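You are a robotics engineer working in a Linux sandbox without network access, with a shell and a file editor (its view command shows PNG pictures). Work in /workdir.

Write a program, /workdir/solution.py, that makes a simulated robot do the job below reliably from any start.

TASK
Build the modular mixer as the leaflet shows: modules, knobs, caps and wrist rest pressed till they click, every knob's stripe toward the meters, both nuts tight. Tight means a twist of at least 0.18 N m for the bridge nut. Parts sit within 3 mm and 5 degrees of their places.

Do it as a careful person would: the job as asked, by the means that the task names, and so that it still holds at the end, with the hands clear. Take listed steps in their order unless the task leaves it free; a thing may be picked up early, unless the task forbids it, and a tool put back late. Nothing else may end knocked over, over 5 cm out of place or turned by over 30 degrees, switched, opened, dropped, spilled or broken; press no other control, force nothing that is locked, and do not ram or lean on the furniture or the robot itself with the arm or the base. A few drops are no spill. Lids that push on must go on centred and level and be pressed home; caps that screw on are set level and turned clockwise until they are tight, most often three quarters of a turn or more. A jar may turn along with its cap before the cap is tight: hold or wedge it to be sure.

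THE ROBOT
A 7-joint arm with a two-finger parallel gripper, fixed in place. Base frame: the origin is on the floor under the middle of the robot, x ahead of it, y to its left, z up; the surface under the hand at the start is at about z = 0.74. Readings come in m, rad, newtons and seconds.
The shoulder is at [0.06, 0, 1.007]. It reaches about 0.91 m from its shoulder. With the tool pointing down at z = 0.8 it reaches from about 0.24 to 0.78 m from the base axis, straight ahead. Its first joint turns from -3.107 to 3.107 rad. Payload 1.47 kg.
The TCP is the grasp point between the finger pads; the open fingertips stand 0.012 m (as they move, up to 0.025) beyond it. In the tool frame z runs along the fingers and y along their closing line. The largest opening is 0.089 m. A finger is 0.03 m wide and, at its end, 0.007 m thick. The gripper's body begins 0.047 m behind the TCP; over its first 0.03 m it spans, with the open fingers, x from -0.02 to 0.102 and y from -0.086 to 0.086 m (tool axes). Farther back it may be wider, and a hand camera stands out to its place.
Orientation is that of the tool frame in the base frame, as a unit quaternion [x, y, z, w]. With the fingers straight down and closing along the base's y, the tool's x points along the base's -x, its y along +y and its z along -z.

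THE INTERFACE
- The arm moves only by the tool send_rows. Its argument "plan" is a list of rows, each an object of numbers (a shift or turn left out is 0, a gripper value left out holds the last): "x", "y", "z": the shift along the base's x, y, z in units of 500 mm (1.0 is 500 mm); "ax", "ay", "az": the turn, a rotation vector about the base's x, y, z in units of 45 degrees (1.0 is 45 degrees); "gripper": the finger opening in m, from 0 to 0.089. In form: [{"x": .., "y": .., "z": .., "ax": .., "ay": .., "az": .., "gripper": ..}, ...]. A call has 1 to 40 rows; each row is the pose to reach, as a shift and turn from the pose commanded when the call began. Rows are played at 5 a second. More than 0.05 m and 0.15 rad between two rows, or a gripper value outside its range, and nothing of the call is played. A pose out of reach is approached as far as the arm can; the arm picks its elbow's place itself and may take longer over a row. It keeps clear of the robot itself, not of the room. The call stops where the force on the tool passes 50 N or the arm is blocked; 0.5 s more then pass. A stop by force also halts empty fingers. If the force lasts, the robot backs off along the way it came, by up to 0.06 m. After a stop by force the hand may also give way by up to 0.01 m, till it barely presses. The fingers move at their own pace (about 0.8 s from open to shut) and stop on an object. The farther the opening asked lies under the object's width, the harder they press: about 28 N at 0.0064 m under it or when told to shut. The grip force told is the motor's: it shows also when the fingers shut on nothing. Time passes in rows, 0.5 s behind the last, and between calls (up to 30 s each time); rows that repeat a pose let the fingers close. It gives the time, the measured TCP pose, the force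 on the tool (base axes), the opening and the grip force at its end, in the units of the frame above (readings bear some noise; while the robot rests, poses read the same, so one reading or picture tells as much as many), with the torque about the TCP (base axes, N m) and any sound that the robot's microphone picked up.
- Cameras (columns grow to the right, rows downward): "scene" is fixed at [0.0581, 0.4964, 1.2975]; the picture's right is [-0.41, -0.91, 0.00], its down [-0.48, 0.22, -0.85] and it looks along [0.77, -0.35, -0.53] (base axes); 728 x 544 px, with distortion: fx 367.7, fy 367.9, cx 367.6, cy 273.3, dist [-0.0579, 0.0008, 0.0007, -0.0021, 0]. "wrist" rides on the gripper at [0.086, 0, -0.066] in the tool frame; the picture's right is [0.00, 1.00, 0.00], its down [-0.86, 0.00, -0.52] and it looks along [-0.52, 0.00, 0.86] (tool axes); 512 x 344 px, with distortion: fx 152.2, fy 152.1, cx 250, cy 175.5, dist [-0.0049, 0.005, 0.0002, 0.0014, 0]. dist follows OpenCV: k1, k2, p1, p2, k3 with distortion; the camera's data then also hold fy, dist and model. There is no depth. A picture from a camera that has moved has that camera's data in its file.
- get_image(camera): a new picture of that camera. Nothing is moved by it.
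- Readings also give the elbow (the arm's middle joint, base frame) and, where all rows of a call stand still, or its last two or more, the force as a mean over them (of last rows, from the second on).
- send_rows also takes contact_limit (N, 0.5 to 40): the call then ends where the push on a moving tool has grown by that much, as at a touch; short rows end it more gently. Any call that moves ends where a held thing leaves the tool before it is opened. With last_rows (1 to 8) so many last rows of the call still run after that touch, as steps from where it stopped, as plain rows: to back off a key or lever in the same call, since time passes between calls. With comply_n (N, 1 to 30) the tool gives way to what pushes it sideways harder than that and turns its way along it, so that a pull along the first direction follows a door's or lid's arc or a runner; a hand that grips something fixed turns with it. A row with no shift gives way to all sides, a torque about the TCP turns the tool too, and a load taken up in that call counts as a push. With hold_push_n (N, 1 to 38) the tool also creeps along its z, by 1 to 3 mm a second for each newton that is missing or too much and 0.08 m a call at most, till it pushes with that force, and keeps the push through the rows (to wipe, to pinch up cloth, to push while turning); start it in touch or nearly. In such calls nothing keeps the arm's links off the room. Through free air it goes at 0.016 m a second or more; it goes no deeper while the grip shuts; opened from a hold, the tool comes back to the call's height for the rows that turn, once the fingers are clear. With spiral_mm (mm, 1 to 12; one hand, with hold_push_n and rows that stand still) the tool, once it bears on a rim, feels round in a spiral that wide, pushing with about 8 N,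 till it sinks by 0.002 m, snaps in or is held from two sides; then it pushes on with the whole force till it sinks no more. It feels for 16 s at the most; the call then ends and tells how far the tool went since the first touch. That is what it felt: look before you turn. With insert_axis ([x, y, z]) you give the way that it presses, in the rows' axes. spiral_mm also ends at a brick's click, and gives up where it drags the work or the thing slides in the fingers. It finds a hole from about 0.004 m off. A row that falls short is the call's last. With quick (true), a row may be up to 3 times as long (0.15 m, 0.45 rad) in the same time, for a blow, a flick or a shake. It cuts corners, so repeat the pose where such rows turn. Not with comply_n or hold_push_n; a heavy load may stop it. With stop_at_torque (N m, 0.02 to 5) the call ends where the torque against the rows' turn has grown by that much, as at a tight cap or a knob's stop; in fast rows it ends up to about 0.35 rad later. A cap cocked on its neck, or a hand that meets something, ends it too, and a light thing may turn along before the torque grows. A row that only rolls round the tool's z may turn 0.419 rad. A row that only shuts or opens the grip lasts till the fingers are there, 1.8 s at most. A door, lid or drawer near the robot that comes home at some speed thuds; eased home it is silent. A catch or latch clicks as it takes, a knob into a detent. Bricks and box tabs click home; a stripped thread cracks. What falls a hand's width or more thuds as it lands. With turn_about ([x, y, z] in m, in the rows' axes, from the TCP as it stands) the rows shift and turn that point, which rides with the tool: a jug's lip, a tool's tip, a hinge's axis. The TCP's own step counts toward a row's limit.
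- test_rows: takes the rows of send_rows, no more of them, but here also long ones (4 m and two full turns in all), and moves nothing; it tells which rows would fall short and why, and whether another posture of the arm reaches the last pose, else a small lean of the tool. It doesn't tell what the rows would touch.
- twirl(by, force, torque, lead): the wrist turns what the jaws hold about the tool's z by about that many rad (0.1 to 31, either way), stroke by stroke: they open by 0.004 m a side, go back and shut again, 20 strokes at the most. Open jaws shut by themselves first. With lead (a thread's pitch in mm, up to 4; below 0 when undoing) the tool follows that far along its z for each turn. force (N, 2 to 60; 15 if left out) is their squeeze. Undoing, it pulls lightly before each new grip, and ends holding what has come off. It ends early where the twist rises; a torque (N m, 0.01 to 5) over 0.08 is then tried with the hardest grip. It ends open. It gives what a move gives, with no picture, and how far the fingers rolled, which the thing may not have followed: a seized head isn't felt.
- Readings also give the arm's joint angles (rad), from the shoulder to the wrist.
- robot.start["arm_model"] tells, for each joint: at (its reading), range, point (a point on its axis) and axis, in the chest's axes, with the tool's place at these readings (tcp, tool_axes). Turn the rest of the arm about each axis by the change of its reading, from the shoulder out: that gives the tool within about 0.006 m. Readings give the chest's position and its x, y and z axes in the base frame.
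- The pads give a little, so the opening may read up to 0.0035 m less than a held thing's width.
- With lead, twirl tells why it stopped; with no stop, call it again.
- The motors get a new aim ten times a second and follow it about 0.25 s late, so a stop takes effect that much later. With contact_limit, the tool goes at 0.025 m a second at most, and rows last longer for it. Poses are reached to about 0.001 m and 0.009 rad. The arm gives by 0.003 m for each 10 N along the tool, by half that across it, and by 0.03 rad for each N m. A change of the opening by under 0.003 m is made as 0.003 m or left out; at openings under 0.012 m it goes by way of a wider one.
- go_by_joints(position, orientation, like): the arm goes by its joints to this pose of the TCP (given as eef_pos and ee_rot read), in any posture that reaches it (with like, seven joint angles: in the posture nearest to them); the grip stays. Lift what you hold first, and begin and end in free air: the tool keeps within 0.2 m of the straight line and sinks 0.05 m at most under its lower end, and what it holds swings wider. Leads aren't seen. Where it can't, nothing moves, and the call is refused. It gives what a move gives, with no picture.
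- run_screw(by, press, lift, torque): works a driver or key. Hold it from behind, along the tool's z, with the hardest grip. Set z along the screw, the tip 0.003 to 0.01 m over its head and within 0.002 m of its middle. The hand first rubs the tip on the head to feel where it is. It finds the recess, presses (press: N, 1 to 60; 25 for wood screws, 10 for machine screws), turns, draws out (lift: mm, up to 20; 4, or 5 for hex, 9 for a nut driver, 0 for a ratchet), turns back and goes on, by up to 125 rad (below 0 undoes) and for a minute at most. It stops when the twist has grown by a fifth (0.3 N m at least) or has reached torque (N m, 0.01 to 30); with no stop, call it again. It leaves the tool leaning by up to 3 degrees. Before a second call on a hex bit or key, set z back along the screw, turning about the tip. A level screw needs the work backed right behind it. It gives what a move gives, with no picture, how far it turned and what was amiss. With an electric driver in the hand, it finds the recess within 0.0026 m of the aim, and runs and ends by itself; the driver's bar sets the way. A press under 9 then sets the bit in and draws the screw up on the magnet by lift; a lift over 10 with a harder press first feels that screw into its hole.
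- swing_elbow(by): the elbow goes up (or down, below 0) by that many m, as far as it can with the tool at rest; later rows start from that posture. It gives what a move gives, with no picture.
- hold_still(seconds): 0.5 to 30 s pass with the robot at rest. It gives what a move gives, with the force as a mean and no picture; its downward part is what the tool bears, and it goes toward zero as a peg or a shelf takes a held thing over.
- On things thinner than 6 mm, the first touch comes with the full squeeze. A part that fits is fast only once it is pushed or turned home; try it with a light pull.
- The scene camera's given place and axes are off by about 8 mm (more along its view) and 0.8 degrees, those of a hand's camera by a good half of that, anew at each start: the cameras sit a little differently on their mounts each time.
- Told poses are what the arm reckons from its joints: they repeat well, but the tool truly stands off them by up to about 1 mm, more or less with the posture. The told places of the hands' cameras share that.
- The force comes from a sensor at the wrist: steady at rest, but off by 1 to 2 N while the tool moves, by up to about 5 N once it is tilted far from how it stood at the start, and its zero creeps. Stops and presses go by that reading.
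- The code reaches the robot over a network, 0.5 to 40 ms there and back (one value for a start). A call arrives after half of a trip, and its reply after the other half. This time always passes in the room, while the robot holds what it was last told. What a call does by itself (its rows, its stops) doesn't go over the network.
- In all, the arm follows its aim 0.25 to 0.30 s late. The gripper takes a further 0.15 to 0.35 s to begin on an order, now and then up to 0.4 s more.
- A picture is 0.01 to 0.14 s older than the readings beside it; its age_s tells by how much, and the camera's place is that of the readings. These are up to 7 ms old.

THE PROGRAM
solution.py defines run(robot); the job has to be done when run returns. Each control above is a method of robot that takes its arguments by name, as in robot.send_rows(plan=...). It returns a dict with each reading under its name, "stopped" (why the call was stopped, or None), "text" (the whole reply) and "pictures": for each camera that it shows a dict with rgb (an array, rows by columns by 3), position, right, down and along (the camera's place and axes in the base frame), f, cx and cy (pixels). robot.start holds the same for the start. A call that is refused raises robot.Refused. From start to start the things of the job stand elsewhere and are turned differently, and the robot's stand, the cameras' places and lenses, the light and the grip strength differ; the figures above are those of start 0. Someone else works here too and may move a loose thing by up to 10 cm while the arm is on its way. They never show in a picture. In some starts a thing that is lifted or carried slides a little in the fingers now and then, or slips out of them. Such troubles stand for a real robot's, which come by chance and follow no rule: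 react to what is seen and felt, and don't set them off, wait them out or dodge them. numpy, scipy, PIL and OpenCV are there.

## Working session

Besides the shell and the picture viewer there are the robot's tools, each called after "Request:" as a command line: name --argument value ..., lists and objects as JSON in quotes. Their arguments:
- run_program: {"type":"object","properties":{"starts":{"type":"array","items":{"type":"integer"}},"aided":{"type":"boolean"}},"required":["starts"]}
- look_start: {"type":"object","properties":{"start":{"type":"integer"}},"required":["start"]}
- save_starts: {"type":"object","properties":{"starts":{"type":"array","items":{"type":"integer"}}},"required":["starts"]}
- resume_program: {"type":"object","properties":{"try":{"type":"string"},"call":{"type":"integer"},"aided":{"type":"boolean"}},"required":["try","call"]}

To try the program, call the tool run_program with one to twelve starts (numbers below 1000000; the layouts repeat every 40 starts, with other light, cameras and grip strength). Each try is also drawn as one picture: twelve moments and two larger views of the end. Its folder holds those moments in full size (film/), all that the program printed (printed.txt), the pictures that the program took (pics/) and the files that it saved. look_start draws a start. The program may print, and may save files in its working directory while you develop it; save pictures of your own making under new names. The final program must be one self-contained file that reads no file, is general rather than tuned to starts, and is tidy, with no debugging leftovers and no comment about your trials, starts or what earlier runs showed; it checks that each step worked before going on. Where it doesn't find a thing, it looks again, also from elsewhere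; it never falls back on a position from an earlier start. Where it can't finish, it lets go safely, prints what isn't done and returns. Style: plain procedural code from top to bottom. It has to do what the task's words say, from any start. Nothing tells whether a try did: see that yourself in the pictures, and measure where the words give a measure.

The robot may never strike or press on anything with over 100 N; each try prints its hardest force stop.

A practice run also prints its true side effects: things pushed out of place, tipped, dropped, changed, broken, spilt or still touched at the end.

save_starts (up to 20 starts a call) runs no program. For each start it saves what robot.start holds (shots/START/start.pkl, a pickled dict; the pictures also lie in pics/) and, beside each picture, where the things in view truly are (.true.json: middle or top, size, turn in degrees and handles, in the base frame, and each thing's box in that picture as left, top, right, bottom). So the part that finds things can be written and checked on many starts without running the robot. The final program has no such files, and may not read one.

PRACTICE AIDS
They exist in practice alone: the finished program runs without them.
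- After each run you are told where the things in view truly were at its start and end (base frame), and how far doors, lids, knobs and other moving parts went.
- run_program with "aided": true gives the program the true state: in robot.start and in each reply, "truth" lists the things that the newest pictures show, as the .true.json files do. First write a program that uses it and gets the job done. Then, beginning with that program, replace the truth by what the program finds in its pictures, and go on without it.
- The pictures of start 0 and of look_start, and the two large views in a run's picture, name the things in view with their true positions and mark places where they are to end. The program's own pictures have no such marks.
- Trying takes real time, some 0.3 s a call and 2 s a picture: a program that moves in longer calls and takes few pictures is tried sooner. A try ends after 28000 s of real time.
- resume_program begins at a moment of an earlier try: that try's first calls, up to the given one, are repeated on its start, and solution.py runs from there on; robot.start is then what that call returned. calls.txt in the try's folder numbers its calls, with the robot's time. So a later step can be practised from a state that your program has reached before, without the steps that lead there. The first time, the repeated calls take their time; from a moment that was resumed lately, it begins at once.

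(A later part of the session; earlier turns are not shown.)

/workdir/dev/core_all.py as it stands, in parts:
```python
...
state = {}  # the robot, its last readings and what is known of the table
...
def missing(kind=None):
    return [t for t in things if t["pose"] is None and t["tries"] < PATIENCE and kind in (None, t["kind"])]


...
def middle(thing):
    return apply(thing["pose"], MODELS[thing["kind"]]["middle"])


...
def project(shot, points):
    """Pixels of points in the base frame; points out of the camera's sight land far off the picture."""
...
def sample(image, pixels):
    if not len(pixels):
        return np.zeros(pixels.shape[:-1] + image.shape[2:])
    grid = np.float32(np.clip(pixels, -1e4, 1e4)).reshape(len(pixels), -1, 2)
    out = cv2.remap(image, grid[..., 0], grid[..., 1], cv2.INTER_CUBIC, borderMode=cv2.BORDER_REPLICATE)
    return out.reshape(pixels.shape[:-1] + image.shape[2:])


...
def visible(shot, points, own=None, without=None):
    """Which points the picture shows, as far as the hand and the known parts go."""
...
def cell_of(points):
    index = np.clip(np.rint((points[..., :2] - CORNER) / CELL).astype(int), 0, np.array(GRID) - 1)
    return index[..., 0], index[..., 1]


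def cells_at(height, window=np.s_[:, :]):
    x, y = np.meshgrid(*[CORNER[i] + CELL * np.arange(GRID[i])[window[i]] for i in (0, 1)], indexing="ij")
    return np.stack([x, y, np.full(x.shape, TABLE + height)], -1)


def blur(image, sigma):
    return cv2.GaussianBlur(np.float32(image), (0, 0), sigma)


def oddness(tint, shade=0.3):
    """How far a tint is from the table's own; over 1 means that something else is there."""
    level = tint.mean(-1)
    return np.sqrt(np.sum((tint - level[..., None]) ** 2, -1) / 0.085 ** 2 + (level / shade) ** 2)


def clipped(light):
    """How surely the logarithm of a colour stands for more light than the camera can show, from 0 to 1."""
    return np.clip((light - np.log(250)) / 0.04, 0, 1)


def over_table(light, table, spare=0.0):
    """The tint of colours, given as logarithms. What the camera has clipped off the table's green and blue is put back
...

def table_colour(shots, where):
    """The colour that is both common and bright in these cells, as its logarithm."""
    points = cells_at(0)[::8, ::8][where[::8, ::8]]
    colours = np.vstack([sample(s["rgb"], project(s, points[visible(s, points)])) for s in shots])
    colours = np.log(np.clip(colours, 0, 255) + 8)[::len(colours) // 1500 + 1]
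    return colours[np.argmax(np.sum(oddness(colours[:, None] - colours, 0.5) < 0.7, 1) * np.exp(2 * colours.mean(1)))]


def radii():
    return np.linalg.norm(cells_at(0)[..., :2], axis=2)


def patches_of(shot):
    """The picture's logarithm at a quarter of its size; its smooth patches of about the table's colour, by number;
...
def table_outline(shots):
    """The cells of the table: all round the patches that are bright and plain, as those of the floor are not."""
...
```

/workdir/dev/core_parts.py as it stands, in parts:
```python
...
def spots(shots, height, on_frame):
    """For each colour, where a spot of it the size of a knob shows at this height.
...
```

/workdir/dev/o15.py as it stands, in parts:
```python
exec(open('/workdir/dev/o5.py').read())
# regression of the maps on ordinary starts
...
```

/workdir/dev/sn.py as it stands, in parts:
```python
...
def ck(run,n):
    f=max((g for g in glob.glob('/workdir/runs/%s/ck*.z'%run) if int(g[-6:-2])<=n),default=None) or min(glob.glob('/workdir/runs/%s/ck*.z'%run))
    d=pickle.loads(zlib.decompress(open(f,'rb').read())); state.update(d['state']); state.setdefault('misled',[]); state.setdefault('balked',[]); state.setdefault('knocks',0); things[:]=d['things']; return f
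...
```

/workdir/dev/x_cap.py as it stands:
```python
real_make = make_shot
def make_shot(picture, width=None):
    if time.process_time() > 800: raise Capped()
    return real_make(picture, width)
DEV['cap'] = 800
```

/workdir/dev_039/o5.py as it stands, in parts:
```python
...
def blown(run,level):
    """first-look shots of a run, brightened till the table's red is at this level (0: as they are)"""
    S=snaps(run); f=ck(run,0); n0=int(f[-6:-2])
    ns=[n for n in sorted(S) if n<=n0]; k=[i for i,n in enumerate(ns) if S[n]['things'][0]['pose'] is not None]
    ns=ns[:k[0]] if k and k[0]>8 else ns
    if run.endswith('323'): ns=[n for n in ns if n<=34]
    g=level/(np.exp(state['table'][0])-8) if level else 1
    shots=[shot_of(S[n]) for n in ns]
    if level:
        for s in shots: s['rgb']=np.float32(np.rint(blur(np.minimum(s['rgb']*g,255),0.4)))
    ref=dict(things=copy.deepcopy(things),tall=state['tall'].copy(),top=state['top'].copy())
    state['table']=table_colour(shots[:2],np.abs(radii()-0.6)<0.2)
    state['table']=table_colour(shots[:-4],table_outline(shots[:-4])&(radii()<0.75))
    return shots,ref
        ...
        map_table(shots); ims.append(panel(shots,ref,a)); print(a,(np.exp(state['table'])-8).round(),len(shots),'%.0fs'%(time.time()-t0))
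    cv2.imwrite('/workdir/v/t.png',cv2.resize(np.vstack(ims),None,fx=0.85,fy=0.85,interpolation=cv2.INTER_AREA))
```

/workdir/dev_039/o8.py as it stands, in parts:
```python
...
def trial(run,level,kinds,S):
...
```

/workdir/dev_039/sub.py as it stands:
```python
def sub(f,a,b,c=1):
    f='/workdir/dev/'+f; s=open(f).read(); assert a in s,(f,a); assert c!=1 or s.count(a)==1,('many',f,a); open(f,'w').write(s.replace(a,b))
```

```bash
cd /workdir/dev; cat core_parts.py
```

```text
# ---------------------------------------------------------------- finding the parts

# The long parts from above: height, length and width in mm, the sides that may then be down, how many places to try.
OUTLINES = (("module", 37, 189, 43, slice(0, 1), 10), ("module", 41, 158, 36, slice(1, 3), 12),
            ("bridge", 31, 207, 35, slice(4), 4), ("rest", 15, 206, 29, slice(4), 4))


def peaks(score, least, apart, count):
    """The highest cells of a map, each as its index and its place."""
    score, found = score.copy(), []
    while len(found) < count and score.max() > least:
        index = np.unravel_index(score.argmax(), GRID)
        found.append((index, CORNER + CELL * np.array(index)))
        score[around(found[-1][1], apart)] = least
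    return found


def nearest(shots, point, count):
    shots = [s for s in shots if in_picture(s, project(s, point), 12)
             and not behind(hand_boxes(s["width"]), s["tool"], camera(s)[:3, 3], point[None], 0.003)[0]]
    return sorted(shots, key=lambda s: np.linalg.norm(camera(s)[:3, 3] - point))[:count]


def outlines(shots, height, length, width, count):
    """The places and headings at which a level rectangle (in mm) at this height matches the edges best."""
    tint, seen, least = top_view(shots, height * MM)
    window = ndimage.find_objects(np.uint8(seen & grown(state["top"], 0.04)))[0]
    tint, seen, least = tint[window], seen[window], np.nan_to_num(least[window], nan=1)
    gx, gy = (g * ~grown(~seen, 0.002)[..., None] for g in np.gradient(tint, axis=(0, 1)))
    c, s = (blur(g.sum(2), 0.9)[::2, ::2] for g in (gx * gx - gy * gy, 2 * gx * gy))
    odd = blur(np.clip(np.maximum(oddness(tint), least), 0, 1) * seen, 1)[::2, ::2]
    u, v = np.mgrid[-45:46, -45:46] * 2 * CELL / MM
    angles, scores = np.radians(np.arange(0, 180, 2.5)), []
    for angle in angles:
        along, across = np.abs(u * np.cos(angle) + v * np.sin(angle)), np.abs(v * np.cos(angle) - u * np.sin(angle))
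        slope = c * np.cos(2 * angle) + s * np.sin(2 * angle)
        ends, sides = (1 - 0.035 / (np.sqrt(np.maximum(k * slope, 0)) + 0.035) for k in (1, -1))
        layers = [(sides, 1.0, np.maximum(1 - np.abs(across - width / 2) / 4, 0) * (along < length / 2)),
                  (ends, 0.5, np.maximum(1 - np.abs(along - length / 2) / 5, 0) * (across < width / 2)),
                  (odd, 0.6, (along < length / 2) & (across < width / 2))]
        scores.append(sum(cv2.filter2D(np.float32(image), -1, np.float32(weight * band / band.sum()))
                          for image, weight, band in layers))
    score, angle = np.zeros(GRID), np.zeros(GRID)
    score[window][::2, ::2], angle[window][::2, ::2] = np.max(scores, 0), angles[np.argmax(scores, 0)]
    score = score * ~grown(~state["top"], 0.016) - 0.2 * (state["tall"] > 0.08) * (width < 100)
    return [(*place, angle[index]) for index, place in peaks(score, 0.9, 0.014, count)]


def mark_score(thing, shots):
    """Above zero if the pictures show the part's dark marks where its pose puts them, below zero if they don't."""
    marks, scores = MODELS[thing["kind"]]["marks"], [0.0]
    for shot in shots if len(marks) else ():
        place = place_in(thing, shot)
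        points, beside = apply(place, marks[:, :3]), marks[:, 3:6] @ place[:3, :3].T
        sight = camera(shot)[:3, 3] - points
        facing = np.sum(sight * (marks[:, 6:] @ place[:3, :3].T), 1) / np.linalg.norm(sight, axis=1)
        seen = (facing > 0.25) & visible(shot, points, thing)
        on, left, right = (sample(tint_of(shot), project(shot, points + s * beside)).mean(1) for s in (0, 1, -1))
        scores += list(np.clip((np.minimum(left, right) - on) / 0.12 - 1, -1, 1)[seen])
    return np.sum(scores) / (len(scores) + 3)


def colour_at(thing, points, shots):
    """The usual tint at these points of a part, as redness, greenness and brightness."""
    tints = [np.zeros((0, 3))]
    for shot in shots:
        at = apply(place_in(thing, shot), points)
        tints.append(sample(tint_of(shot), project(shot, at))[visible(shot, at, thing)])
    tints = np.vstack(tints)
    return shades(np.median(tints, 0)) if len(tints) > 2 else None


def stripe_slant(knob, shots, turn):
    """What is left of the stripe's turn beyond this one, from a line through its middle on the knob's top."""
    across, along = np.arange(-3.25, 3.3, 0.25), np.arange(0.5, 7.6, 0.5)
    points = apply(pose(turn=UP * turn), np.array([[(x, y, 18) for x in across] for y in along]) * MM)
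    rows, moment, inertia = np.c_[np.ones(len(along)), -along], 0.0, 1e-6
    for shot in shots:
        at = apply(place_in(knob, shot), points)
        light = sample(shot["rgb"], project(shot, at)).min(2)
        light = light - np.linspace(light[:, :2].mean(1), light[:, -2:].mean(1), len(across), axis=1)
        ridge = np.maximum(light - 0.4 * light.max(1, keepdims=True), 0) + 1e-9
        offsets = ridge @ across / ridge.sum(1)
        weight = seen = (visible(shot, at[:, len(across) // 2], knob) & (light.max(1) > 10)) / 0.2 ** 2
        for _ in range(3):
            spread = np.linalg.inv(rows.T @ (rows * weight[:, None]) + np.diag([1, 1e-3]))
            step = spread @ rows.T @ (weight * offsets)
            weight = seen / (1 + ((offsets - rows @ step) / 0.2) ** 2)
        moment, inertia = moment + step[1] / spread[1, 1], inertia + 1 / spread[1, 1]
    return moment / inertia


def stripe(knob, shots):
    """The turn about a knob's axis that brings the model's stripe onto the one seen, and how plainly that shows."""
    radial = np.roll(circle(120), -30, 0)
    total, count = np.zeros(120), np.zeros(120)
    for shot in shots:
        place = place_in(knob, shot)
        eye = apply(inverse(place), camera(shot)[:3, 3])
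        for radius, height in ((3.5, 18), (5, 18), (6.5, 18), (8.8, 14), (9, 11), (9.2, 8), (9.3, 5)):
            points = (radial * radius + UP * height) * MM
            facing = np.sum((eye - points) * (UP if height == 18 else radial), 1) / np.linalg.norm(eye - points, axis=1)
            seen = (facing > 0.25) & visible(shot, apply(place, points), knob)
            light = np.log(np.maximum(sample(shot["rgb"], project(shot, apply(place, points))).min(1), 0) + 40)
            side = int(round(57 / radius))
            seen &= np.roll(seen, side) & np.roll(seen, -side)
            total += seen * (light - (np.roll(light, side) + np.roll(light, -side)) / 2)
            count += seen
    total = ndimage.gaussian_filter1d(total / np.sqrt(count + 1), 1.5, mode="wrap")
    best = int(total.argmax())
    near = np.arange(-4, 5)
    weight = np.maximum(total[(best + near) % 120] - 0.7 * total[best], 1e-9)
    turn = (best + near @ weight / weight.sum()) * np.pi / 60
    return wrap(turn + stripe_slant(knob, shots, turn)), total[best] / np.sqrt(count[best] + 1)


def believed(turn):
    """How much of a knob's newly measured turn to take: a small one is mostly noise."""
    return turn * (1 - 0.7 / (1 + (turn / 0.09) ** 4))


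def bonus(trial, shots):
    """What a fit gains by its marks; a module has none, but many faint edges."""
    return 0.15 * (mark_score(trial, shots) + (trial["kind"] == "module"))


def fitted(kind, place, shots, span, turn):
    """A part of this kind fitted near this pose, with a merit that says how well the pictures bear it out."""
    trial = {"kind": kind, "pose": place, "merit": 0.0}
    shots = nearest(shots, middle(trial), 3)
    if shots:
        round_about_up = kind in ("knob", "nut") and abs(place[2, 2]) > 0.8
        found = [(fit_lying(trial, shots, span, 0 if round_about_up else turn), trial["pose"])]
        if len(shots) > 1 and found[0][0] > 0.25 and propped(trial):
            found.append((fit_propped(trial, shots) - 0.04, trial["pose"]))
            trial["pose"] = place
            found.append((refine(trial, shots, ANY_WAY) - 0.02, trial["pose"]))
        match, trial["pose"] = max(found, key=lambda f: f[0])
        trial["merit"] = match + bonus(trial, shots)
        if kind == "knob":
            angle, plain = stripe(trial, shots)
            trial["merit"] += 0.15 * np.clip(plain / 0.15 - 1, -1, 1) * (plain != 0)
            if upright(trial):
                trial["pose"] = trial["pose"] @ pose(turn=UP * angle)
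    return trial


def merit(trial):
    return trial["merit"]


def best_face(kind, place, floor, shots, faces):
    """The best fit of a part near this pose, resting on any of these sides; a small part may be turned any way."""
    trials, turn, (x, y, _) = [], 0.4 if kind in SMALL else 0.04, apply(place, MODELS[kind]["middle"])
    for down in faces:
        yaws = np.arange(8 if abs(down[2]) < 0.9 else 4 if kind == "cap" else 1) * np.pi / 4
        for yaw in yaws if kind in SMALL else heading(place[:, 0]) + np.array([0, np.pi]):
            trials.append(fitted(kind, resting(kind, down, x, y, yaw, floor), shots, 0.005, turn))
            trials[-1]["merit"] += 0.06 * upright(trials[-1])
    best = max(trials, key=merit)
    if kind == "nut" and upright(best):
        # A nut's hub shows only faintly, so one that lies upside down passes for upright unless the fits are far apart.
        return next((t for t in trials if t["pose"][2, 2] < -0.8 and t["merit"] > best["merit"] - 0.23), best)
    return best


def headroom():
    """The room between the table's colour and the camera's white, from 0 to 1. With less of it, colours are paler."""
    return np.clip((np.log(263) - state["table"][0]) / 0.35, 0, 1)


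def colour_masks(tint):
    (redness, greenness, brightness), room = np.moveaxis(shades(tint), -1, 0), headroom()
    return {"red": (redness > 0.3 + 0.3 * room) & (greenness < -0.18 * redness),
            "gold": (redness > 0.3 + 0.3 * room) & (greenness > 0.03 * redness),
            "blue": redness < -0.1 - 0.1 * room,
            "white": (redness > 0.025 + 0.155 * room) & (redness < 0.52) & (brightness > -0.1 - 0.15 * room)
            & (np.abs(greenness) < 0.11 - 0.03 * room)}


def spot_score(shown, apart):
    """How much more of something shows within a knob's width than in a ring so far from its middle."""
    inside, outside = (np.float32(d) / d.sum() for d in (disc(0.008), disc(apart + 0.008) - np.pad(disc(apart), 4)))
    return blur(cv2.filter2D(np.float32(shown), -1, inside) - 1.5 * cv2.filter2D(np.float32(shown), -1, outside), 1.5)


def spots(shots, height, on_frame):
    """For each colour, where a spot of it the size of a knob shows at this height.
    Where the table itself looks white, a white thing shows by its fine lines and shadows."""
    tint, seen, _ = top_view(shots, height, on_frame)
    allowed = state["top"] & (state["tall"] < 0.025)
    scores = {colour: spot_score(mask & seen, 0.018) for colour, mask in colour_masks(tint).items()}
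    detail = blur(np.abs(tint.mean(2) - blur(tint.mean(2), 1.5)) * ~grown(~seen, 0.006), 2)
    scores["white"] += max(2 - 5 * headroom(), 0) * blur(spot_score(np.minimum(detail / 0.02, 1), 0.026), 2) * seen
    return {colour: [p for _, p in peaks(score * allowed, 0.15, 0.017, 8)] for colour, score in scores.items()}


def heights(without=None):
    """How high things stand over each cell of the table, with a little to spare all round."""
    out = np.zeros(GRID, np.float32)
    for thing in known():
        if thing is not without and "grip" not in thing:
            shape, back = MODELS[thing["kind"]], inverse(thing["pose"])
            window = around(middle(thing), np.linalg.norm(shape["half"]) + 0.004)
            cells = cells_at(0.3, window)
            enter, leave = crossing(shape["boxes"], apply(back, cells.reshape(-1, 3)), -back[:3, 2], 0.0002)
            tops = np.where(enter < leave, 0.3 - enter, 0).max(0)
            out[window] = np.maximum(out[window], tops.reshape(cells.shape[:2]))
    return cv2.dilate(out, np.ones((3, 3)))


def rise(points, relief):
    """How far the points would have to rise to be above the relief."""
    return relief[cell_of(points)] + TABLE - points[..., 2]


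def core_of(kind, place):
    """Points well inside a part."""
    shape = MODELS[kind]
    shrink = np.maximum(1 - 0.005 / shape["half"], 0.6)
    return apply(place, shape["middle"] + (shape["skin"] - shape["middle"]) * shrink)


def adopt(trials, least):
    """Take the best fits for the missing parts, where no other part is.
    Places that have misled before count less, and so do those among the tall things."""
    for trial in trials:
        misled = sum(kind == trial["kind"] and np.linalg.norm(middle(trial) - at) < 0.015 for kind, at in state["misled"])
        trial["hemmed in"] = state["tall"][cell_of(middle(trial))] > 0.08
        trial["worth"] = trial["merit"] - 0.08 * misled - 0.1 * trial["hemmed in"]
    for trial in sorted(trials, key=lambda t: -t["worth"]):
        wanted = [t for t in missing(trial["kind"]) if trial.get("colour") in (None, t["colour"])]
        if not wanted or trial["worth"] < least or "last seen" in wanted[0] and trial["hemmed in"]:
            continue
        if np.mean(rise(core_of(trial["kind"], trial["pose"]), heights()) > 0.002) < 0.2:
            wanted[0]["pose"] = trial["pose"]


def colour_fits(trial, shots):
    """Whether a long part has the colour of its kind: the wrist rest is brown, the bridge dark at its ends."""
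    shape = MODELS[trial["kind"]]
    top = shape["middle"] - underside(trial["pose"]) * shape["half"]
    ends = top + np.outer([-98, -94, -80, -75, 75, 80, 94, 98], (MM, 0, 0))
    colour = None if trial["kind"] == "module" else colour_at(trial, ends, nearest(shots, middle(trial), 3))
    if colour is None:
        return True
    if trial["kind"] == "rest":
        return 0.38 < colour[0] < 1.2 and colour[1] < 0.3 - 0.2 * headroom()
    return colour[0] < 0.45 and colour[2] < -0.4


def long_trials(shots):
    """Fits of the missing long parts where their outlines show on the table."""
    trials = []
    for kind, height, length, width, faces, count in OUTLINES:
        for x, y, yaw in outlines(shots, height, length, width, count) if missing(kind) else ():
            places = [resting(kind, down, x, y, yaw + end) for down in RESTS_ON[kind][faces] for end in (0, np.pi)]
            trials.append(max((fitted(kind, place, shots, 0.013, 0.04) for place in places), key=merit))
    return [t for t in trials if t["merit"] > 0.55 and colour_fits(t, shots)]


def find_long(shots, fallen=()):
    """Look for the missing long parts on the table, and among these fits of fallen ones."""
    for least in (0.7, 0.61, 0.55):
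        adopt(long_trials(shots) + list(fallen), least)


def find_small(shots, floor, all_faces):
    """Look for the missing small parts on what stands about so high: the table, the frame's deck or the bridge."""
    wanted = {t["colour"]: t["kind"] for t in missing() if t["kind"] in SMALL}
    found, trials = spots(shots, floor + 0.013, floor > 0) if wanted else {}, []
    relief = heights()
    for colour, kind in wanted.items():
        for place in found[colour]:
            if -0.01 < relief[cell_of(place)] - floor < 0.028:
                faces = RESTS_ON[kind] if all_faces else SIDES[:1]
                trials.append(dict(best_face(kind, flat(*place, 0), TABLE + floor, shots, faces), colour=colour))
    adopt(trials, 0.55 if all_faces else 0.48)


def find(shots, fallen):
    """Look for all missing parts in these pictures; one that has been lost may also lie on the frame."""
    find_long(shots, fallen)
    lost = any("last seen" in t for t in missing())
    for floor, all_faces in [(0, False), (0, True)] + [(DECK, True), (DECK + 0.03, True)] * lost:
        find_small(shots, floor, all_faces)


def strange_places(shots):
    """Where the table shows something that no known part explains, the largest first,
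    taking turns with the spots that have a missing part's colour."""
    free = ~grown(~state["top"], 0.01) & (state["tall"] == 0) & (heights() == 0) & (radii() < 0.9)
    odd = opened((top_view(shots, 0.005)[2] > 1.2) & free, 0.006)
    lists = [[place for _, place in peaks(blur(odd, 12), 0.03, 0.07, 6)]]
    lists += [some for colour, some in spots(shots, 0.013, False).items() if any(t["colour"] == colour for t in missing())]
    return [np.r_[some[i], TABLE] for i in range(6) for some in lists if i < len(some) and free[cell_of(some[i])]]


def gone(thing, shot):
    """Whether the picture shows bare table where a loose part should be."""
    shape = MODELS[thing["kind"]]
    steps = np.linspace(-0.8, 0.8, 13)[:, None] * np.eye(3)[shape["half"].argmax()] * shape["half"]
    points = apply(thing["pose"], shape["middle"] + steps * (0.4 if thing["kind"] in SMALL else 1))
    points[:, 2] += 0.5 * np.min(shape["half"])
    eye = camera(shot)[:3, 3]
    seen = visible(shot, points, None, thing) & (eye[2] - points[:, 2] > 0.6 * np.linalg.norm(eye - points, axis=1))
    bare = oddness_at(shot, project(shot, points)) < 0.55
    return np.sum(bare & seen) > (11 if thing["kind"] in SMALL else 1)


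def module_name(module, shots, names):
    """Which of these names the colour of an upright module's plate stands for."""
    plate = np.array([(x, y, 37) for x in (-15, 15) for y in (-88, -20, 10, 20, 45, 55, 75, 85)]) * MM
    colour = colour_at(module, plate, shots)
    return None if colour is None else min(names, key=lambda name: np.linalg.norm((colour - PLATES[name]) * (1, 2, 1)))
```

```bash
cd /workdir; diff dev_038/core_find.py dev/core_find.py; cat dev/sn.py | head -40; ls runs | tail -150 | tr '\n' ' '
```

```text
29a30,44
> def clipped(light):
>     """How surely the logarithm of a colour stands for more light than the camera can show, from 0 to 1."""
>     return np.clip((light - np.log(250)) / 0.04, 0, 1)
> 
> 
> def over_table(light, table, spare=0.0):
>     """The tint of colours, given as logarithms. What the camera has clipped off the table's green and blue is put back
>     by the table's hue; a clipped colour gets back as much, and so much more, as far as that makes it like the table."""
>     lost = np.maximum(table[..., :1] + (0, 0.18, 0.35) - table, 0) * clipped(table + 0.02)
>     tint = light - table - lost
>     for c in (1, 2):
>         tint[..., c] += clipped(light[..., c]) * np.clip(tint[..., c - 1] - tint[..., c], 0, lost[..., c] + spare)
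>     return np.float32(tint)
> 
> 
34c49
<     colours = np.log(np.maximum(colours, 0) + 8)[::len(colours) // 1500 + 1]
---
>     colours = np.log(np.clip(colours, 0, 255) + 8)[::len(colours) // 1500 + 1]
47,48c62,64
<     seeds = np.bincount(patches.ravel(), (oddness(small - state["table"], 0.33) < 1).ravel())
<     patches *= (seeds > 0.1 * np.bincount(patches.ravel()) + 2)[patches]
---
>     shown = small.min(2) < np.log(246)
>     alike = oddness(over_table(small, state["table"], 0.5 * shown), 0.33) < 1
>     patches *= (np.bincount(patches.ravel(), (alike - 0.1 * (alike | shown)).ravel()) > 2)[patches]
67c83,86
<     hull = cv2.convexHull(np.int32(np.argwhere(ndimage.binary_opening(bare, np.ones((2, 2))))[:, ::-1] * 4))
---
>     bare = ndimage.binary_opening(bare, np.ones((2, 2)))
>     tables = ndimage.label(ndimage.binary_dilation(bare, iterations=3))[0] * bare
>     bare &= np.isin(tables, tables[radii()[::4, ::4] < 0.65])
>     hull = cv2.convexHull(np.int32(np.argwhere(bare)[:, ::-1] * 4))
79c98
<             bare = ((oddness(small - field, shade) < 1) & smooth)[..., None]
---
>             bare = ((oddness(over_table(small, field, 0.5), shade) < 1) & smooth)[..., None]
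83c102
<         shot["tint"] = np.float32(np.log(blur(shot["rgb"], 0.6) + 8) - cv2.resize(field, shot["rgb"].shape[1::-1]))
---
>         shot["tint"] = over_table(np.log(blur(shot["rgb"], 0.6) + 8), cv2.resize(field, shot["rgb"].shape[1::-1]))
86a106,111
> def oddness_at(shot, pixels):
>     """The oddness at these pixels; it is NaN where the table is so bright that a white thing would look the same."""
>     odd = oddness(sample(tint_of(shot), pixels))
>     return np.where((odd < 1.2) & (sample(shot["rgb"], pixels).min(-1) > 246), np.nan, odd)
> 
> 
108c133
<     total, least = np.zeros(GRID + (4,), np.float32), np.full(GRID, np.inf, np.float32)
---
>     total, least = np.zeros(GRID + (4,), np.float32), np.full(GRID, np.nan, np.float32)
118c143
<         least[window] = np.minimum(least[window], np.where(seen, oddness(tint), np.inf))
---
>         least[window] = np.fmin(least[window], np.where(seen, oddness_at(shot, pixels), np.nan))
140c165,169
<     tall = opened(seen & (least > 1) & (state["top"] | coloured), 0.03)
---
>     odd = (least > 1) & (state["top"] | coloured)
>     odd |= seen & np.isnan(least) & grown(opened(blur(odd, 3) > 0.5, 0.025), 0.03)
>     tall = opened(blur(odd, 2) > 0.5, 0.03)
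>     # A slim patch with the table all round it is only a part that isn't known yet.
>     tall = ndimage.binary_propagation(tall & (grown(~(state["top"] & seen), 0.02) | opened(tall, 0.06)), mask=tall)
142c171
<     white = np.all(np.abs(shades(blur(tint, 3)) - (0.35, 0, 0)) < (0.3, 0.15, 0.9), 2)
---
>     white = np.all(np.abs(shades(blur(tint, 3)) - (0.3, 0, 0)) < (0.35, 0.15, 0.9), 2)
FILES=['core_all.py','devtools.py']
exec(open('/workdir/dev/load.py').read())
import zlib
def snaps(run):
    out={}
    with open('/workdir/runs/%s/snaps.pkl'%run,'rb') as f:
        while True:
            try: d=pickle.load(f)
            except EOFError: break
            out[d['n']]=d
    return out
def shot_of(d):
    s=dict(d['shot']); s['rgb']=np.float32(cv2.imdecode(d['png'],1)); s.pop('tint',None); return s
def restore(d):
    import copy
    things[:]=copy.deepcopy(d['things']); state['mount']=d['mount']
    if d['table'] is not None: state['table']=d['table']
    return shot_of(d)
def ck(run,n):
    f=max((g for g in glob.glob('/workdir/runs/%s/ck*.z'%run) if int(g[-6:-2])<=n),default=None) or min(glob.glob('/workdir/runs/%s/ck*.z'%run))
    d=pickle.loads(zlib.decompress(open(f,'rb').read())); state.update(d['state']); state.setdefault('misled',[]); state.setdefault('balked',[]); state.setdefault('knocks',0); things[:]=d['things']; return f
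def pic(d,scale=2,marks=True):
    s=restore(d); im=overlay(s,things if marks else [],scale); cv2.putText(im,str(d['n']),(5,20),0,0.7,(0,255,255),2); return im
if __name__=='__main__' and len(sys.argv)>2 and sys.argv[0].endswith('sn.py'):
    ims=[]; S={}
    sc=float(sys.argv[1])
    for a in sys.argv[2:]:
        if '_' in a: S=snaps(a); continue
        n=min(S,key=lambda k:abs(k-int(a.rstrip('r')))); ims.append(pic(S[n],sc,not a.endswith('r')))
    tile(ims,1 if len(ims)==1 else 2 if len(ims)<=4 or sc>1.1 else 3)
020_start198 020_start199 021_start176 022_start176 023_start176 024_start200 024_start201 024_start202 024_start203 024_start204 024_start205 024_start206 024_start207 024_start208 024_start209 024_start210 024_start211 025_start212 025_start213 025_start214 025_start215 025_start216 025_start217 025_start218 025_start219 025_start220 025_start221 025_start222 025_start223 026_start218 027_start224 027_start225 027_start226 027_start227 027_start228 027_start229 027_start230 027_start231 027_start232 027_start233 027_start234 027_start235 028_start235 029_start235 030_start236 030_start237 030_start238 030_start239 030_start240 030_start241 030_start242 030_start243 030_start244 030_start245 030_start246 030_start247 031_start248 031_start249 031_start250 031_start251 031_start252 031_start253 031_start254 031_start255 031_start256 031_start257 031_start258 031_start259 032_start259 032_start260 032_start261 032_start262 032_start263 032_start264 032_start265 032_start266 032_start267 032_start268 032_start269 032_start270 033_start259 034_start271 034_start272 034_start273 034_start274 034_start275 034_start276 034_start277 034_start278 034_start279 034_start280 034_start281 034_start282 035_start271 035_start274 035_start283 035_start284 035_start285 035_start286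 035_start287 035_start288 035_start289 035_start290 035_start291 035_start292 036_start290 036_start293 036_start294 036_start295 036_start296 036_start297 036_start298 036_start299 036_start300 036_start301 036_start302 036_start303 037_start304 037_start305 037_start306 037_start307 037_start308 037_start309 037_start310 037_start311 037_start312 037_start313 037_start314 037_start315 038_start316 038_start317 038_start318 038_start319 038_start320 038_start321 038_start322 038_start323 038_start324 038_start325 038_start326 038_start327 045_start1000 045_start1001 045_start1002 045_start1004 045_start1005 045_start1006 045_start1019 045_start1075 045_start323 
```

```bash
cd /workdir; export OMP_NUM_THREADS=1; cat > dev/o16.py <<'E'
exec(open('/workdir/dev/o5.py').read())
run=sys.argv[1]
shots,ref=blown(run,0)
ims=[]
for shot in shots:
    small,patches,cells=patches_of(shot)
    level,cores=small.mean(2)-state["table"].mean(),patches*ndimage.binary_erosion(patches,np.ones((3,3)))
    rough=np.abs(level-cv2.blur(level,(3,3)))
    info=[(int(np.sum(cores==n)),round(float(np.percentile(level[cores==n],80)),2),round(float(np.percentile(rough[cores==n],75)),4)) for n in np.unique(cores)[1:] if np.sum(cores==n)>15]
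    allp=ndimage.label(cv2.morphologyEx(small, cv2.MORPH_GRADIENT, np.ones((3, 3))).max(2) < 0.13)[0]
    big=np.bincount(allp[allp>0]).argmax()
    shown=small.min(2)<np.log(246)
    print(info,'biggest',int(np.sum(allp==big)),(np.exp(np.median(small[allp==big],0))-8).round(),'alike',np.mean((oddness(over_table(small,state['table'],0.5*shown),0.33)<1)[allp==big]).round(2), 'old',np.mean((oddness(small-state['table'],0.33)<1)[allp==big]).round(2))
    im=cv2.resize(np.uint8(np.clip(shot['rgb'][...,::-1],0,255)),None,fx=0.6,fy=0.6)
    m=cv2.resize(np.uint8(patches>0),im.shape[1::-1],interpolation=0)>0
    im[m&~ndimage.binary_erosion(m)]=(0,0,255); ims.append(im)
print((np.exp(state['table'])-8).round())
ims+=[ims[0]*0]*(-len(ims)%4)
cv2.imwrite('/workdir/v/t.png',np.vstack([np.hstack(ims[i:i+4]) for i in range(0,len(ims),4)]))
import zlib
d=pickle.loads(zlib.decompress(open(ck(run,0),'rb').read())); print('old table',(np.exp(d['state']['table'])-8).round(), 'old top',d['state']['top'].sum())
E
python3 dev/o16.py 034_start282
```

```text
[(1035, 0.03, 0.004)] biggest 1618 [193. 221. 241.] alike 0.67 old 1.0
[] biggest 2053 [149. 171. 192.] alike 0.0 old 0.86
[] biggest 2091 [154. 178. 199.] alike 0.01 old 0.92
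[] biggest 2070 [174. 199. 218.] alike 0.06 old 1.0
[(1224, 0.03, 0.004)] biggest 1893 [180. 205. 222.] alike 0.23 old 1.0
[] biggest 1399 [184. 210. 219.] alike 0.0 old 0.99
[] biggest 1540 [ 97. 113. 128.] alike 0.0 old 0.0
[(574, 0.03, 0.0039)] biggest 2134 [101. 118. 133.] alike 0.0 old 0.0
[] biggest 1445 [149. 171. 191.] alike 0.0 old 0.87
[] biggest 1534 [158. 183. 201.] alike 0.0 old 0.99
[] biggest 1173 [ 95. 112. 127.] alike 0.0 old 0.0
[] biggest 1026 [166. 191. 211.] alike 0.0 old 0.99
[(966, 0.06, 0.0032)] biggest 1490 [158. 183. 200.] alike 0.0 old 0.97
[] biggest 960 [164. 188. 207.] alike 0.0 old 1.0
[198. 227. 246.]
old table [202. 231. 250.] old top 183823
```

View /workdir/v/t.png

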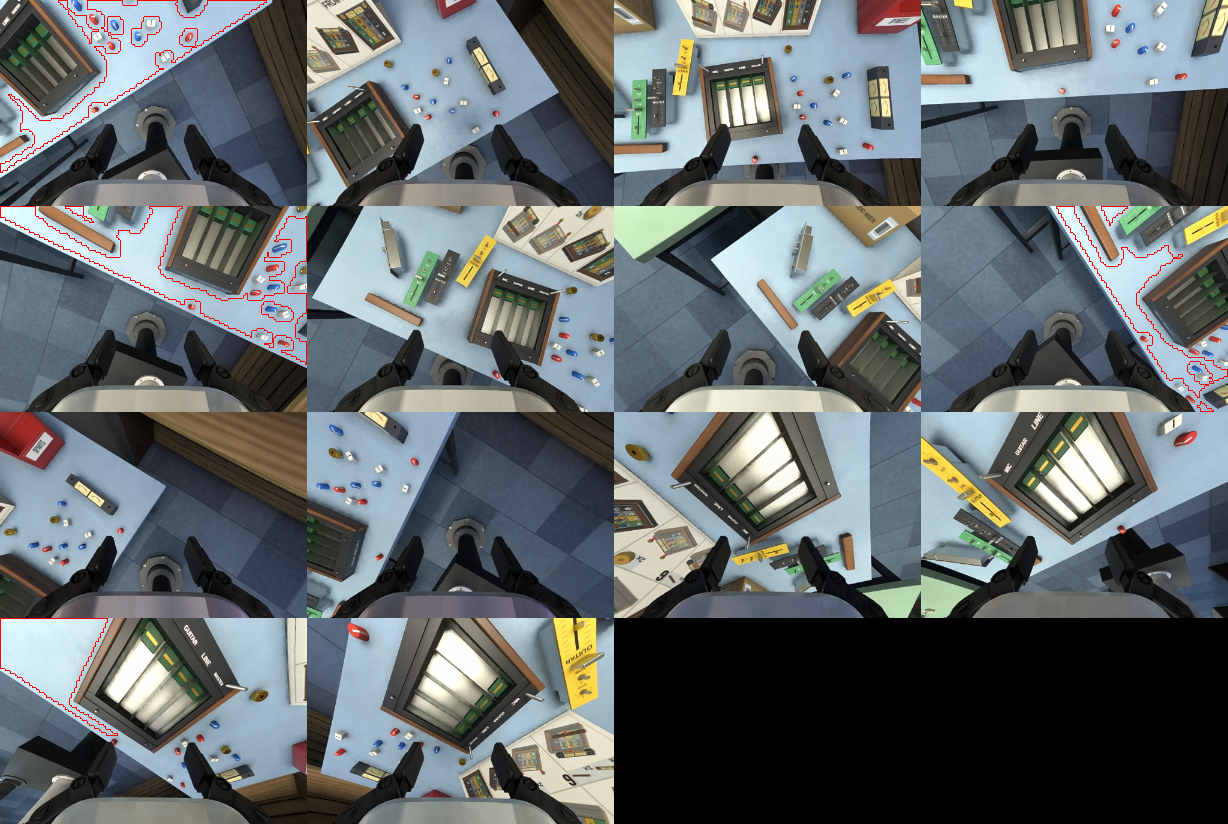

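```bash
cd /workdir; export OMP_NUM_THREADS=1; nproc; cat > dev/o17.py <<'E'
exec(open('/workdir/dev/sn.py').read())
rows=[]
for d in sorted(glob.glob('/workdir/runs/03[0-8]_start*')+glob.glob('/workdir/runs/045_start*')):
    fs=sorted(glob.glob(d+'/ck*.z'))
    if not fs: continue
    s=pickle.loads(zlib.decompress(open(fs[0],'rb').read()))['state']; t=s['table']
    rows.append((d.split('/')[-1],(np.exp(t)-8).round(),(t-t[0]).round(2)))
rows.sort(key=lambda r:-r[1][2]-r[1][0]/1000)
for r in rows[:45]: print(*r)
h=np.array([r[2] for r in rows if r[1][2]<240]); print(len(h),np.percentile(h,[0,5,25,50,75,95,100],axis=0))
E
python3 dev/o17.py; grep -n '"table"' dev/core_job.py dev/core_f*.py dev/core_p*.py dev/core_arm.py dev/core_models.py
```

```text
1
045_start1075 [272. 271. 271.] [ 0. -0. -0.]
038_start323 [246. 263. 263.] [0.   0.07 0.06]
045_start1001 [261. 262. 262.] [0.   0.01 0.01]
045_start1019 [252. 265. 262.] [0.   0.05 0.04]
045_start1004 [245. 265. 262.] [0.   0.08 0.07]
045_start1005 [195. 231. 258.] [0.   0.16 0.27]
045_start1006 [239. 255. 255.] [0.   0.06 0.06]
045_start1002 [238. 255. 255.] [0.   0.07 0.07]
045_start323 [238. 255. 255.] [0.   0.07 0.07]
045_start1000 [237. 255. 255.] [0.   0.07 0.07]
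038_start318 [173. 206. 253.] [0.   0.17 0.36]
036_start300 [171. 208. 251.] [0.   0.19 0.37]
036_start296 [166. 205. 251.] [0.  0.2 0.4]
034_start282 [202. 231. 250.] [0.   0.13 0.2 ]
038_start322 [155. 195. 249.] [0.   0.21 0.45]
032_start270 [176. 209. 248.] [0.   0.16 0.33]
036_start301 [168. 198. 248.] [0.   0.16 0.37]
034_start276 [150. 194. 246.] [0.   0.25 0.48]
032_start266 [171. 204. 245.] [0.   0.17 0.35]
035_start287 [172. 205. 243.] [0.   0.17 0.33]
032_start265 [184. 212. 241.] [0.   0.14 0.26]
032_start267 [149. 184. 239.] [0.   0.2  0.45]
034_start278 [158. 190. 237.] [0.   0.18 0.39]
034_start274 [152. 191. 237.] [0.   0.22 0.42]
038_start324 [172. 201. 236.] [0.   0.15 0.31]
034_start281 [168. 201. 236.] [0.   0.17 0.33]
030_start242 [164. 189. 236.] [0.   0.14 0.35]
032_start262 [164. 193. 236.] [0.   0.16 0.35]
037_start306 [158. 192. 236.] [0.   0.19 0.39]
035_start288 [167. 200. 235.] [0.   0.17 0.33]
038_start319 [165. 200. 235.] [0.   0.18 0.34]
030_start247 [163. 198. 234.] [0.   0.18 0.34]
035_start274 [148. 189. 234.] [0.   0.23 0.44]
034_start271 [155. 190. 230.] [0.   0.19 0.38]
037_start304 [156. 188. 229.] [0.   0.18 0.37]
032_start268 [151. 184. 229.] [0.   0.19 0.4 ]
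037_start310 [145. 182. 227.] [0.   0.22 0.43]
035_start285 [155. 189. 225.] [0.   0.19 0.36]
034_start273 [171. 192. 224.] [0.   0.11 0.26]
037_start307 [142. 176. 224.] [0.   0.21 0.44]
035_start271 [151. 183. 223.] [0.   0.19 0.38]
036_start290 [150. 181. 223.] [0.   0.18 0.38]
035_start289 [148. 178. 223.] [0.   0.17 0.39]
030_start238 [155. 181. 222.] [0.   0.15 0.34]
032_start261 [159. 186. 221.] [0.   0.15 0.31]
72 [[0.     0.09   0.19  ]
 [0.     0.12   0.26  ]
 [0.     0.16   0.33  ]
 [0.     0.18   0.37  ]
 [0.     0.19   0.3925]
 [0.     0.22   0.45  ]
 [0.     0.24   0.47  ]]
dev/core_job.py:45:            if "table" not in state:
dev/core_job.py:46:                state["table"] = table_colour(shots, np.abs(radii() - 0.6) < 0.2)
dev/core_job.py:53:    state["table"] = table_colour(shots, table_outline(shots) & (radii() < 0.75))
dev/core_find.py:63:    alike = oddness(over_table(small, state["table"], 0.5 * shown), 0.33) < 1
dev/core_find.py:78:        level, cores = small.mean(2) - state["table"].mean(), patches * ndimage.binary_erosion(patches, np.ones((3, 3)))
dev/core_find.py:96:        smooth, field = (patches > 0) & (on >= 0.1 * off)[patches], state["table"]
dev/core_find.py:100:            sums = blur(sums, 2.5) + 0.05 * blur(sums, 10) + 1e-4 * np.r_[state["table"], 1]
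dev/core_parts.py:171:    return np.clip((np.log(263) - state["table"][0]) / 0.35, 0, 1)
```

```bash
cd /workdir/dev; sed -n 1,175p core_job.py
```

```text
# ---------------------------------------------------------------- looking

def view(point, distance, spin=None, aside=0.045):
    """A picture of a point from about this far in front of the fingers, the hand as upright as its reach allows."""
    if state["knocks"] > 2:
        raise RuntimeError("the arm keeps meeting something that it doesn't see")
    spin = np.clip(spin_of(state["aim"]), -1.5, 1.5) if spin is None else spin
    part, relief, choices = held(), ground(0.01), []
    points = hand_skin(state["width"] if part else WIDE)
    if part:
        points = np.vstack([points, apply(part["grip"], MODELS[part["kind"]]["skin"])])
    for tilt in (0, 0.2, 0.4, 0.6, 0.8, -0.3):
        for turn, side in product((0, 0.6, -0.6, 1.3, -1.3), (aside, aside - 0.045, aside + 0.045)):
            tool = outward(heading(point), np.hypot(*point[:2]), point[2], tilt, np.clip(spin + turn, -2.4, 2.4))
            tool = tool @ pose((-side, 0, -distance))
            up = max(0, lift_for(tool, points, relief) + 0.02)
            tool = shifted(tool, UP * up)
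            cost = abs(tilt) + 0.3 * abs(turn) + 4 * abs(side - aside) + 12 * up + 9 * (not reachable(tool, 0.012))
            choices.append((cost, tool))
    travel(min(choices, key=lambda c: c[0])[1], None if part else WIDE)
    return look()


def all_round(point, distance, aside):
    """Pictures of a point from three sides."""
    first = np.copysign(2.1, spin_of(state["aim"]))
    return [view(point, distance, spin, aside) for spin in (first, 0.0, -first)]


def survey():
    """Pictures of the whole table from high up, in a fan that goes each way till the table ends."""
    first, shots = state["azimuth"], []
    for way in (1, -1):
        for i in range(way < 0, 7):
            azimuth = first + 0.42 * way * i
            ray = np.outer(np.arange(0.35, 0.75, 0.01), (np.cos(azimuth), np.sin(azimuth)))
            if abs(azimuth) > 2.3 or i > 1 and np.sum(table_outline(shots)[cell_of(ray)]) < 3:
                break
            for radius, tilt in ((0.38, 0.35), (0.56, 0.6))[::1 - 2 * (i % 2)]:
                target = outward(azimuth, radius, 0.96, tilt)
                travel(target, None if held() else WIDE)
                shots.append(look())
            if "table" not in state:
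                state["table"] = table_colour(shots, np.abs(radii() - 0.6) < 0.2)
    return shots


def first_look():
    """Survey the table, find the frame and with it the camera's true place on the hand, then find the parts."""
    frame, shots = things[0], survey()
    state["table"] = table_colour(shots, table_outline(shots) & (radii() < 0.75))
    map_table(shots)
    guesses, close, fits_found = outlines(shots, 45, 233, 244, 9), [], []
    among_parts = (radii() < 0.72) | (np.linalg.norm(cells_at(0)[..., :2] - guesses[0][:2], axis=2) < 0.22)
    state["tall"][among_parts & (state["tall"] > 0.07)] = 0.07
    for x, y, yaw in guesses:
        if not close or np.hypot(x - centre[0], y - centre[1]) > 0.08:
            centre = np.array([x, y, TABLE + 0.045])
            close = [view(centre, 0.115, spin) for spin in (-2.2, -0.75, 0.75, 2.2)]
        for quarter in range(4):
            frame["pose"], state["mount"] = flat(x, y, yaw + quarter * np.pi / 2), np.eye(4)
            fits_found.append((calibrate(frame, close), frame["pose"], state["mount"]))
        match, frame["pose"], state["mount"] = max(fits_found, key=lambda f: f[0])
        if match > 0.68 and len(fits_found) > 4:
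            break
    if match < 0.5:
        raise RuntimeError("the frame isn't found")
    shots += close
    refine(frame, shots, ON_TABLE, camera_too=True)
    find_long(shots)
    map_table(shots)
    hunt(shots)


def find_frame(shots):
    frame, trials = things[0], []
    for x, y, yaw in outlines(shots, 45, 233, 244, 6):
        for quarter in range(4):
            put(frame, flat(x, y, yaw + quarter * np.pi / 2))
            trials.append((fit_lying(frame, nearest(shots, middle(frame), 3) or shots, 0.016, 0.04), frame["pose"]))
    match, place = max(trials, key=lambda t: t[0], default=(0, None))
    put(frame, place if match > 0.5 else None)


def hunt(shots, fallen=()):
    """Find what is missing in these pictures, and in closer ones of whatever they leave unexplained."""
    looked, left = [], []
    while True:
        if things[0]["pose"] is None:
            find_frame(shots)
        if things[0]["pose"] is not None:
            find(shots, fallen)
        left.append(len(missing()))
        places = strange_places(shots) if missing() and left.count(left[-1]) < 5 else []
        places = [p for p in places if all(np.linalg.norm(p - q) > 0.05 for q in looked)]
        if not places:
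            return
        looked.append(places[0])
        shots = shots + [view(places[0], 0.12, spin) for spin in (-1.0, 1.0)]


def lose(thing):
    """Forget where a part is. If that was only a guess since it was last seen, the place is noted as misleading."""
    if "last seen" in thing:
        state["misled"].append((thing["kind"], middle(thing)))
    thing.setdefault("last seen", middle(thing))
    put(thing, None)


def recover():
    """Find the missing parts again: round the place where one was last seen, then round the frame, then everywhere."""
    for point in [t["last seen"] for t in missing() if "last seen" in t][:1] + [middle(t) for t in known()[:1]]:
        if missing():
            shots = all_round(np.r_[point[:2], TABLE + 0.03], 0.13, 0.005)
            hunt(shots, fallen_trials(shots))
    if missing():
        shots = survey()
        for shot in shots:
            notice(shot)
        hunt(shots)
        for thing in missing():
            thing["tries"] += 4
    for thing in loose():
        if "last seen" in thing and thing["pose"] is not None:
            thing["tries"] += 1
            inspect(thing)


def notice(shot):
    """Forget the places of loose parts that this picture shows to be gone."""
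    for thing in loose():
        if thing["pose"][2, 3] < TABLE + 0.04 and gone(thing, shot):
            kind, place, thing["pose"] = thing["kind"], thing["pose"], None
            there = kind not in ("bridge", "rest") and merit(fitted(kind, place, [shot], 0.002, 0.02)) > 0.55
            thing["pose"] = place
            if not there:
                lose(thing)


def confirm(thing, shots, allowed):
    """Fit a loose part anew in close pictures; if it isn't within so much of where it was, it counts as lost."""
    before = middle(thing)
    kind, place = thing["kind"], thing["pose"]
    put(thing, None)
    trial = fitted(kind, place, shots, 0.006, 0.1 if kind in SMALL else 0.04)
    turn = turn_between(place, trial["pose"])[2] * (kind == "knob" and upright(trial))
    put(thing, trial["pose"] @ pose(turn=UP * (believed(turn) - turn)))
    if trial["merit"] < 0.45 or np.linalg.norm(middle(thing) - before) > allowed:
        lose(thing)
    for shot in shots:
        notice(shot)
    return thing["pose"] is not None


def inspect(thing):
    """Take a close look at a loose part: where it is, which side is down and, for a module, which one it is.
    One that doesn't plainly stand on the table is looked at aslant from three sides."""
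    kind, place, centre = thing["kind"], thing["pose"], middle(thing)
    distance, floor = 0.07 if kind in SMALL else 0.1, TABLE + lowest(place, MODELS[kind]["corners"])
    any_face = kind in SMALL or kind != "module" and not propped(thing)
    for aslant in [True] if propped(thing) or kind == "rest" else [False, True]:
        shots = all_round(centre, distance - 0.015, -0.03) if aslant else [view(centre, distance)]
        if not any_face:
            break
        put(thing, None)
        trial = best_face(kind, place, floor, shots, RESTS_ON[kind])
        put(thing, trial["pose"])
        if upright(trial) and trial["merit"] > 0.7:
            break
    if kind == "module":
        put(thing, None)
        either_end = [fitted(kind, place @ pose(turn=UP * end), shots, 0.006, 0.04) for end in (0, np.pi)]
        put(thing, max(either_end, key=merit)["pose"])
```

```bash
cd /workdir/dev; export OMP_NUM_THREADS=1; cp -r /workdir/dev /tmp/dev_before_hue 2>/dev/null; cat > /tmp/e.py <<'E'
exec(open('/workdir/dev/sub.py').read())
sub('core_find.py','''    lost = np.maximum(table[..., :1] + (0, 0.18, 0.35) - table, 0) * clipped(table + 0.02)''','''    lost = np.maximum(table[..., :1] + state["hue"] - table, 0) * clipped(table + 0.02)''')
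sub('core_find.py','''def table_colour(shots, where):
    """The colour that is both common and bright in these cells, as its logarithm."""
    points = cells_at(0)[::8, ::8][where[::8, ::8]]
    colours = np.vstack([sample(s["rgb"], project(s, points[visible(s, points)])) for s in shots])
    colours = np.log(np.clip(colours, 0, 255) + 8)[::len(colours) // 1500 + 1]
    return colours[np.argmax(np.sum(oddness(colours[:, None] - colours, 0.5) < 0.7, 1) * np.exp(2 * colours.mean(1)))]
''','''def learn_colour(shots, where):
    """Take the colour that is both common and bright in these cells, as its logarithm, for the table's.
    Its bluish hue is measured where the camera hasn't clipped it."""
    points = cells_at(0)[::8, ::8][where[::8, ::8]]
    colours = np.vstack([sample(s["rgb"], project(s, points[visible(s, points)])) for s in shots])
    colours = np.log(np.clip(colours, 0, 255) + 8)
    some, hues = colours[::len(colours) // 1500 + 1], colours - colours[:, :1]
    state["table"] = some[np.argmax(np.sum(oddness(some[:, None] - some, 0.5) < 0.7, 1) * np.exp(2 * some.mean(1)))]
    bluish = (hues[:, 2] > 0.12) & (np.abs(hues[:, 1] - 0.5 * hues[:, 2]) < 0.08)
    shaded = bluish & (colours.max(1) < np.log(252)) & (colours[:, 0] > state["table"][0] - 0.5)
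    state["hue"] = np.median(np.vstack([hues[shaded], [(0, 0.18, 0.35)] * 20]), 0)
''')
sub('core_job.py','''                state["table"] = table_colour(shots, np.abs(radii() - 0.6) < 0.2)''','''                learn_colour(shots, np.abs(radii() - 0.6) < 0.2)''')
sub('core_job.py','''    state["table"] = table_colour(shots, table_outline(shots) & (radii() < 0.75))''','''    learn_colour(shots, table_outline(shots) & (radii() < 0.75))''')
sub('core_parts.py','''        misled = sum(kind == trial["kind"] and np.linalg.norm(middle(trial) - at) < 0.015 for kind, at in state["misled"])
''','''        misled = sum(np.linalg.norm(middle(trial) - at) < 0.015 for kind, at in state["misled"] if kind == trial["kind"])
''')
sub('core_parts.py','''        misled = sum(np.linalg.norm(middle(trial) - at) < 0.015 for kind, at in state["misled"] if kind == trial["kind"])
''','''        centre = middle(trial)
        misled = sum(kind == trial["kind"] and np.linalg.norm(centre - at) < 0.015 for kind, at in state["misled"])
''')
sub('core_parts.py','''state["tall"][cell_of(middle(trial))] > 0.08''','''state["tall"][cell_of(centre)] > 0.08''')
sub('core_parts.py','''    lists += [some for colour, some in spots(shots, 0.013, False).items() if any(t["colour"] == colour for t in missing())]
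''','''    wanted = [t["colour"] for t in missing()]
    lists += [some for colour, some in spots(shots, 0.013, False).items() if colour in wanted]
''')
sub('o5.py','''    state['table']=table_colour(shots[:2],np.abs(radii()-0.6)<0.2)
    state['table']=table_colour(shots[:-4],table_outline(shots[:-4])&(radii()<0.75))''','''    learn_colour(shots[:2],np.abs(radii()-0.6)<0.2); print(' first hue',state['hue'].round(2),end=' ')
    learn_colour(shots[:-4],table_outline(shots[:-4])&(radii()<0.75)); print(' hue',state['hue'].round(2),'table',(np.exp(state['table'])-8).round(),(state['table']-state['table'][0]).round(2))''')
sub('sn.py',"""state.setdefault('knocks',0);""","""state.setdefault('knocks',0); state.setdefault('hue',np.array([0,0.18,0.35]));""")
E
python3 /tmp/e.py; grep -n table_colour *.py | grep -v '^o[0-9]\|core_all' ; sh build.sh dev - x_cap.py; awk 'length>120' core_all.py; cd ..; time python3 dev/o5.py 034_start282:0 038_start323:0 045_start1075:0 045_start1019:0
```

```text
f1.py:7:    state['table']=table_colour(shots[:8]); print(k,np.exp(state['table'])-8)
f2.py:6:    state['table']=table_colour(shots[:8])
f3.py:9:    state['table']=table_colour(shots[:8]); map_table(shots); tint,seen,least=top_view(shots,0.012); print(k,time.time()-t0)
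f4.py:11:    state['table']=table_colour(shots[:8]); map_table(shots[:8]); G=[flat(*g) for g in outlines(shots[:8],45,233,244,3)]; print(k,[desc(inverse(T)@g) for g in G[:2]],'%.1f'%(time.time()-t0))
f5.py:7:    state['table']=table_colour(shots[:8]); map_table(shots); t0=time.time(); R=[]
f7.py:6:    shots,tr=load(k); state['mount']=M[k]; things[:]=[FR[k]]+L[k]; state['table']=table_colour(shots[:8]); map_table(shots)
f8.py:6:    shots,tr=load(k); state['mount']=M[k]; things[:]=[FR[k]]+[h for h in L[k] if h['merit']>0.565 or h['kind']=='module' and h['f']!=1]; state['table']=table_colour(shots[:8]); map_table(shots); t0=time.time()
p1.py:7:    things[0]['pose']=FR[k]['pose']; state['table']=table_colour(shots[:8]); map_table(shots); t0=time.time()
t2.py:10:    state['table']=table_colour(shots[:2],np.abs(radii()-0.6)<0.2); state['table']=table_colour(shots,table_outline(shots)&(radii()<0.75))
 first hue [0.   0.13 0.22]  hue [0.   0.13 0.21] table [200. 227. 246.] [0.   0.12 0.2 ]
034_start282:0 [200. 227. 246.] 14 6s
 first hue [0.   0.18 0.35]  hue [0.   0.16 0.34] table [237. 255. 255.] [0.   0.07 0.07]
038_start323:0 [237. 255. 255.] 16 7s
 first hue [0.   0.16 0.3 ]  hue [0.   0.15 0.28] table [239. 255. 255.] [0.   0.06 0.06]
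045_start1075:0 [239. 255. 255.] 14 6s
 first hue [0.   0.14 0.29]  hue [0.   0.14 0.3 ] table [238. 255. 255.] [0.   0.07 0.07]
045_start1019:0 [238. 255. 255.] 14 6s
real	0m26.069s
user	0m27.025s
sys	0m0.733s
```

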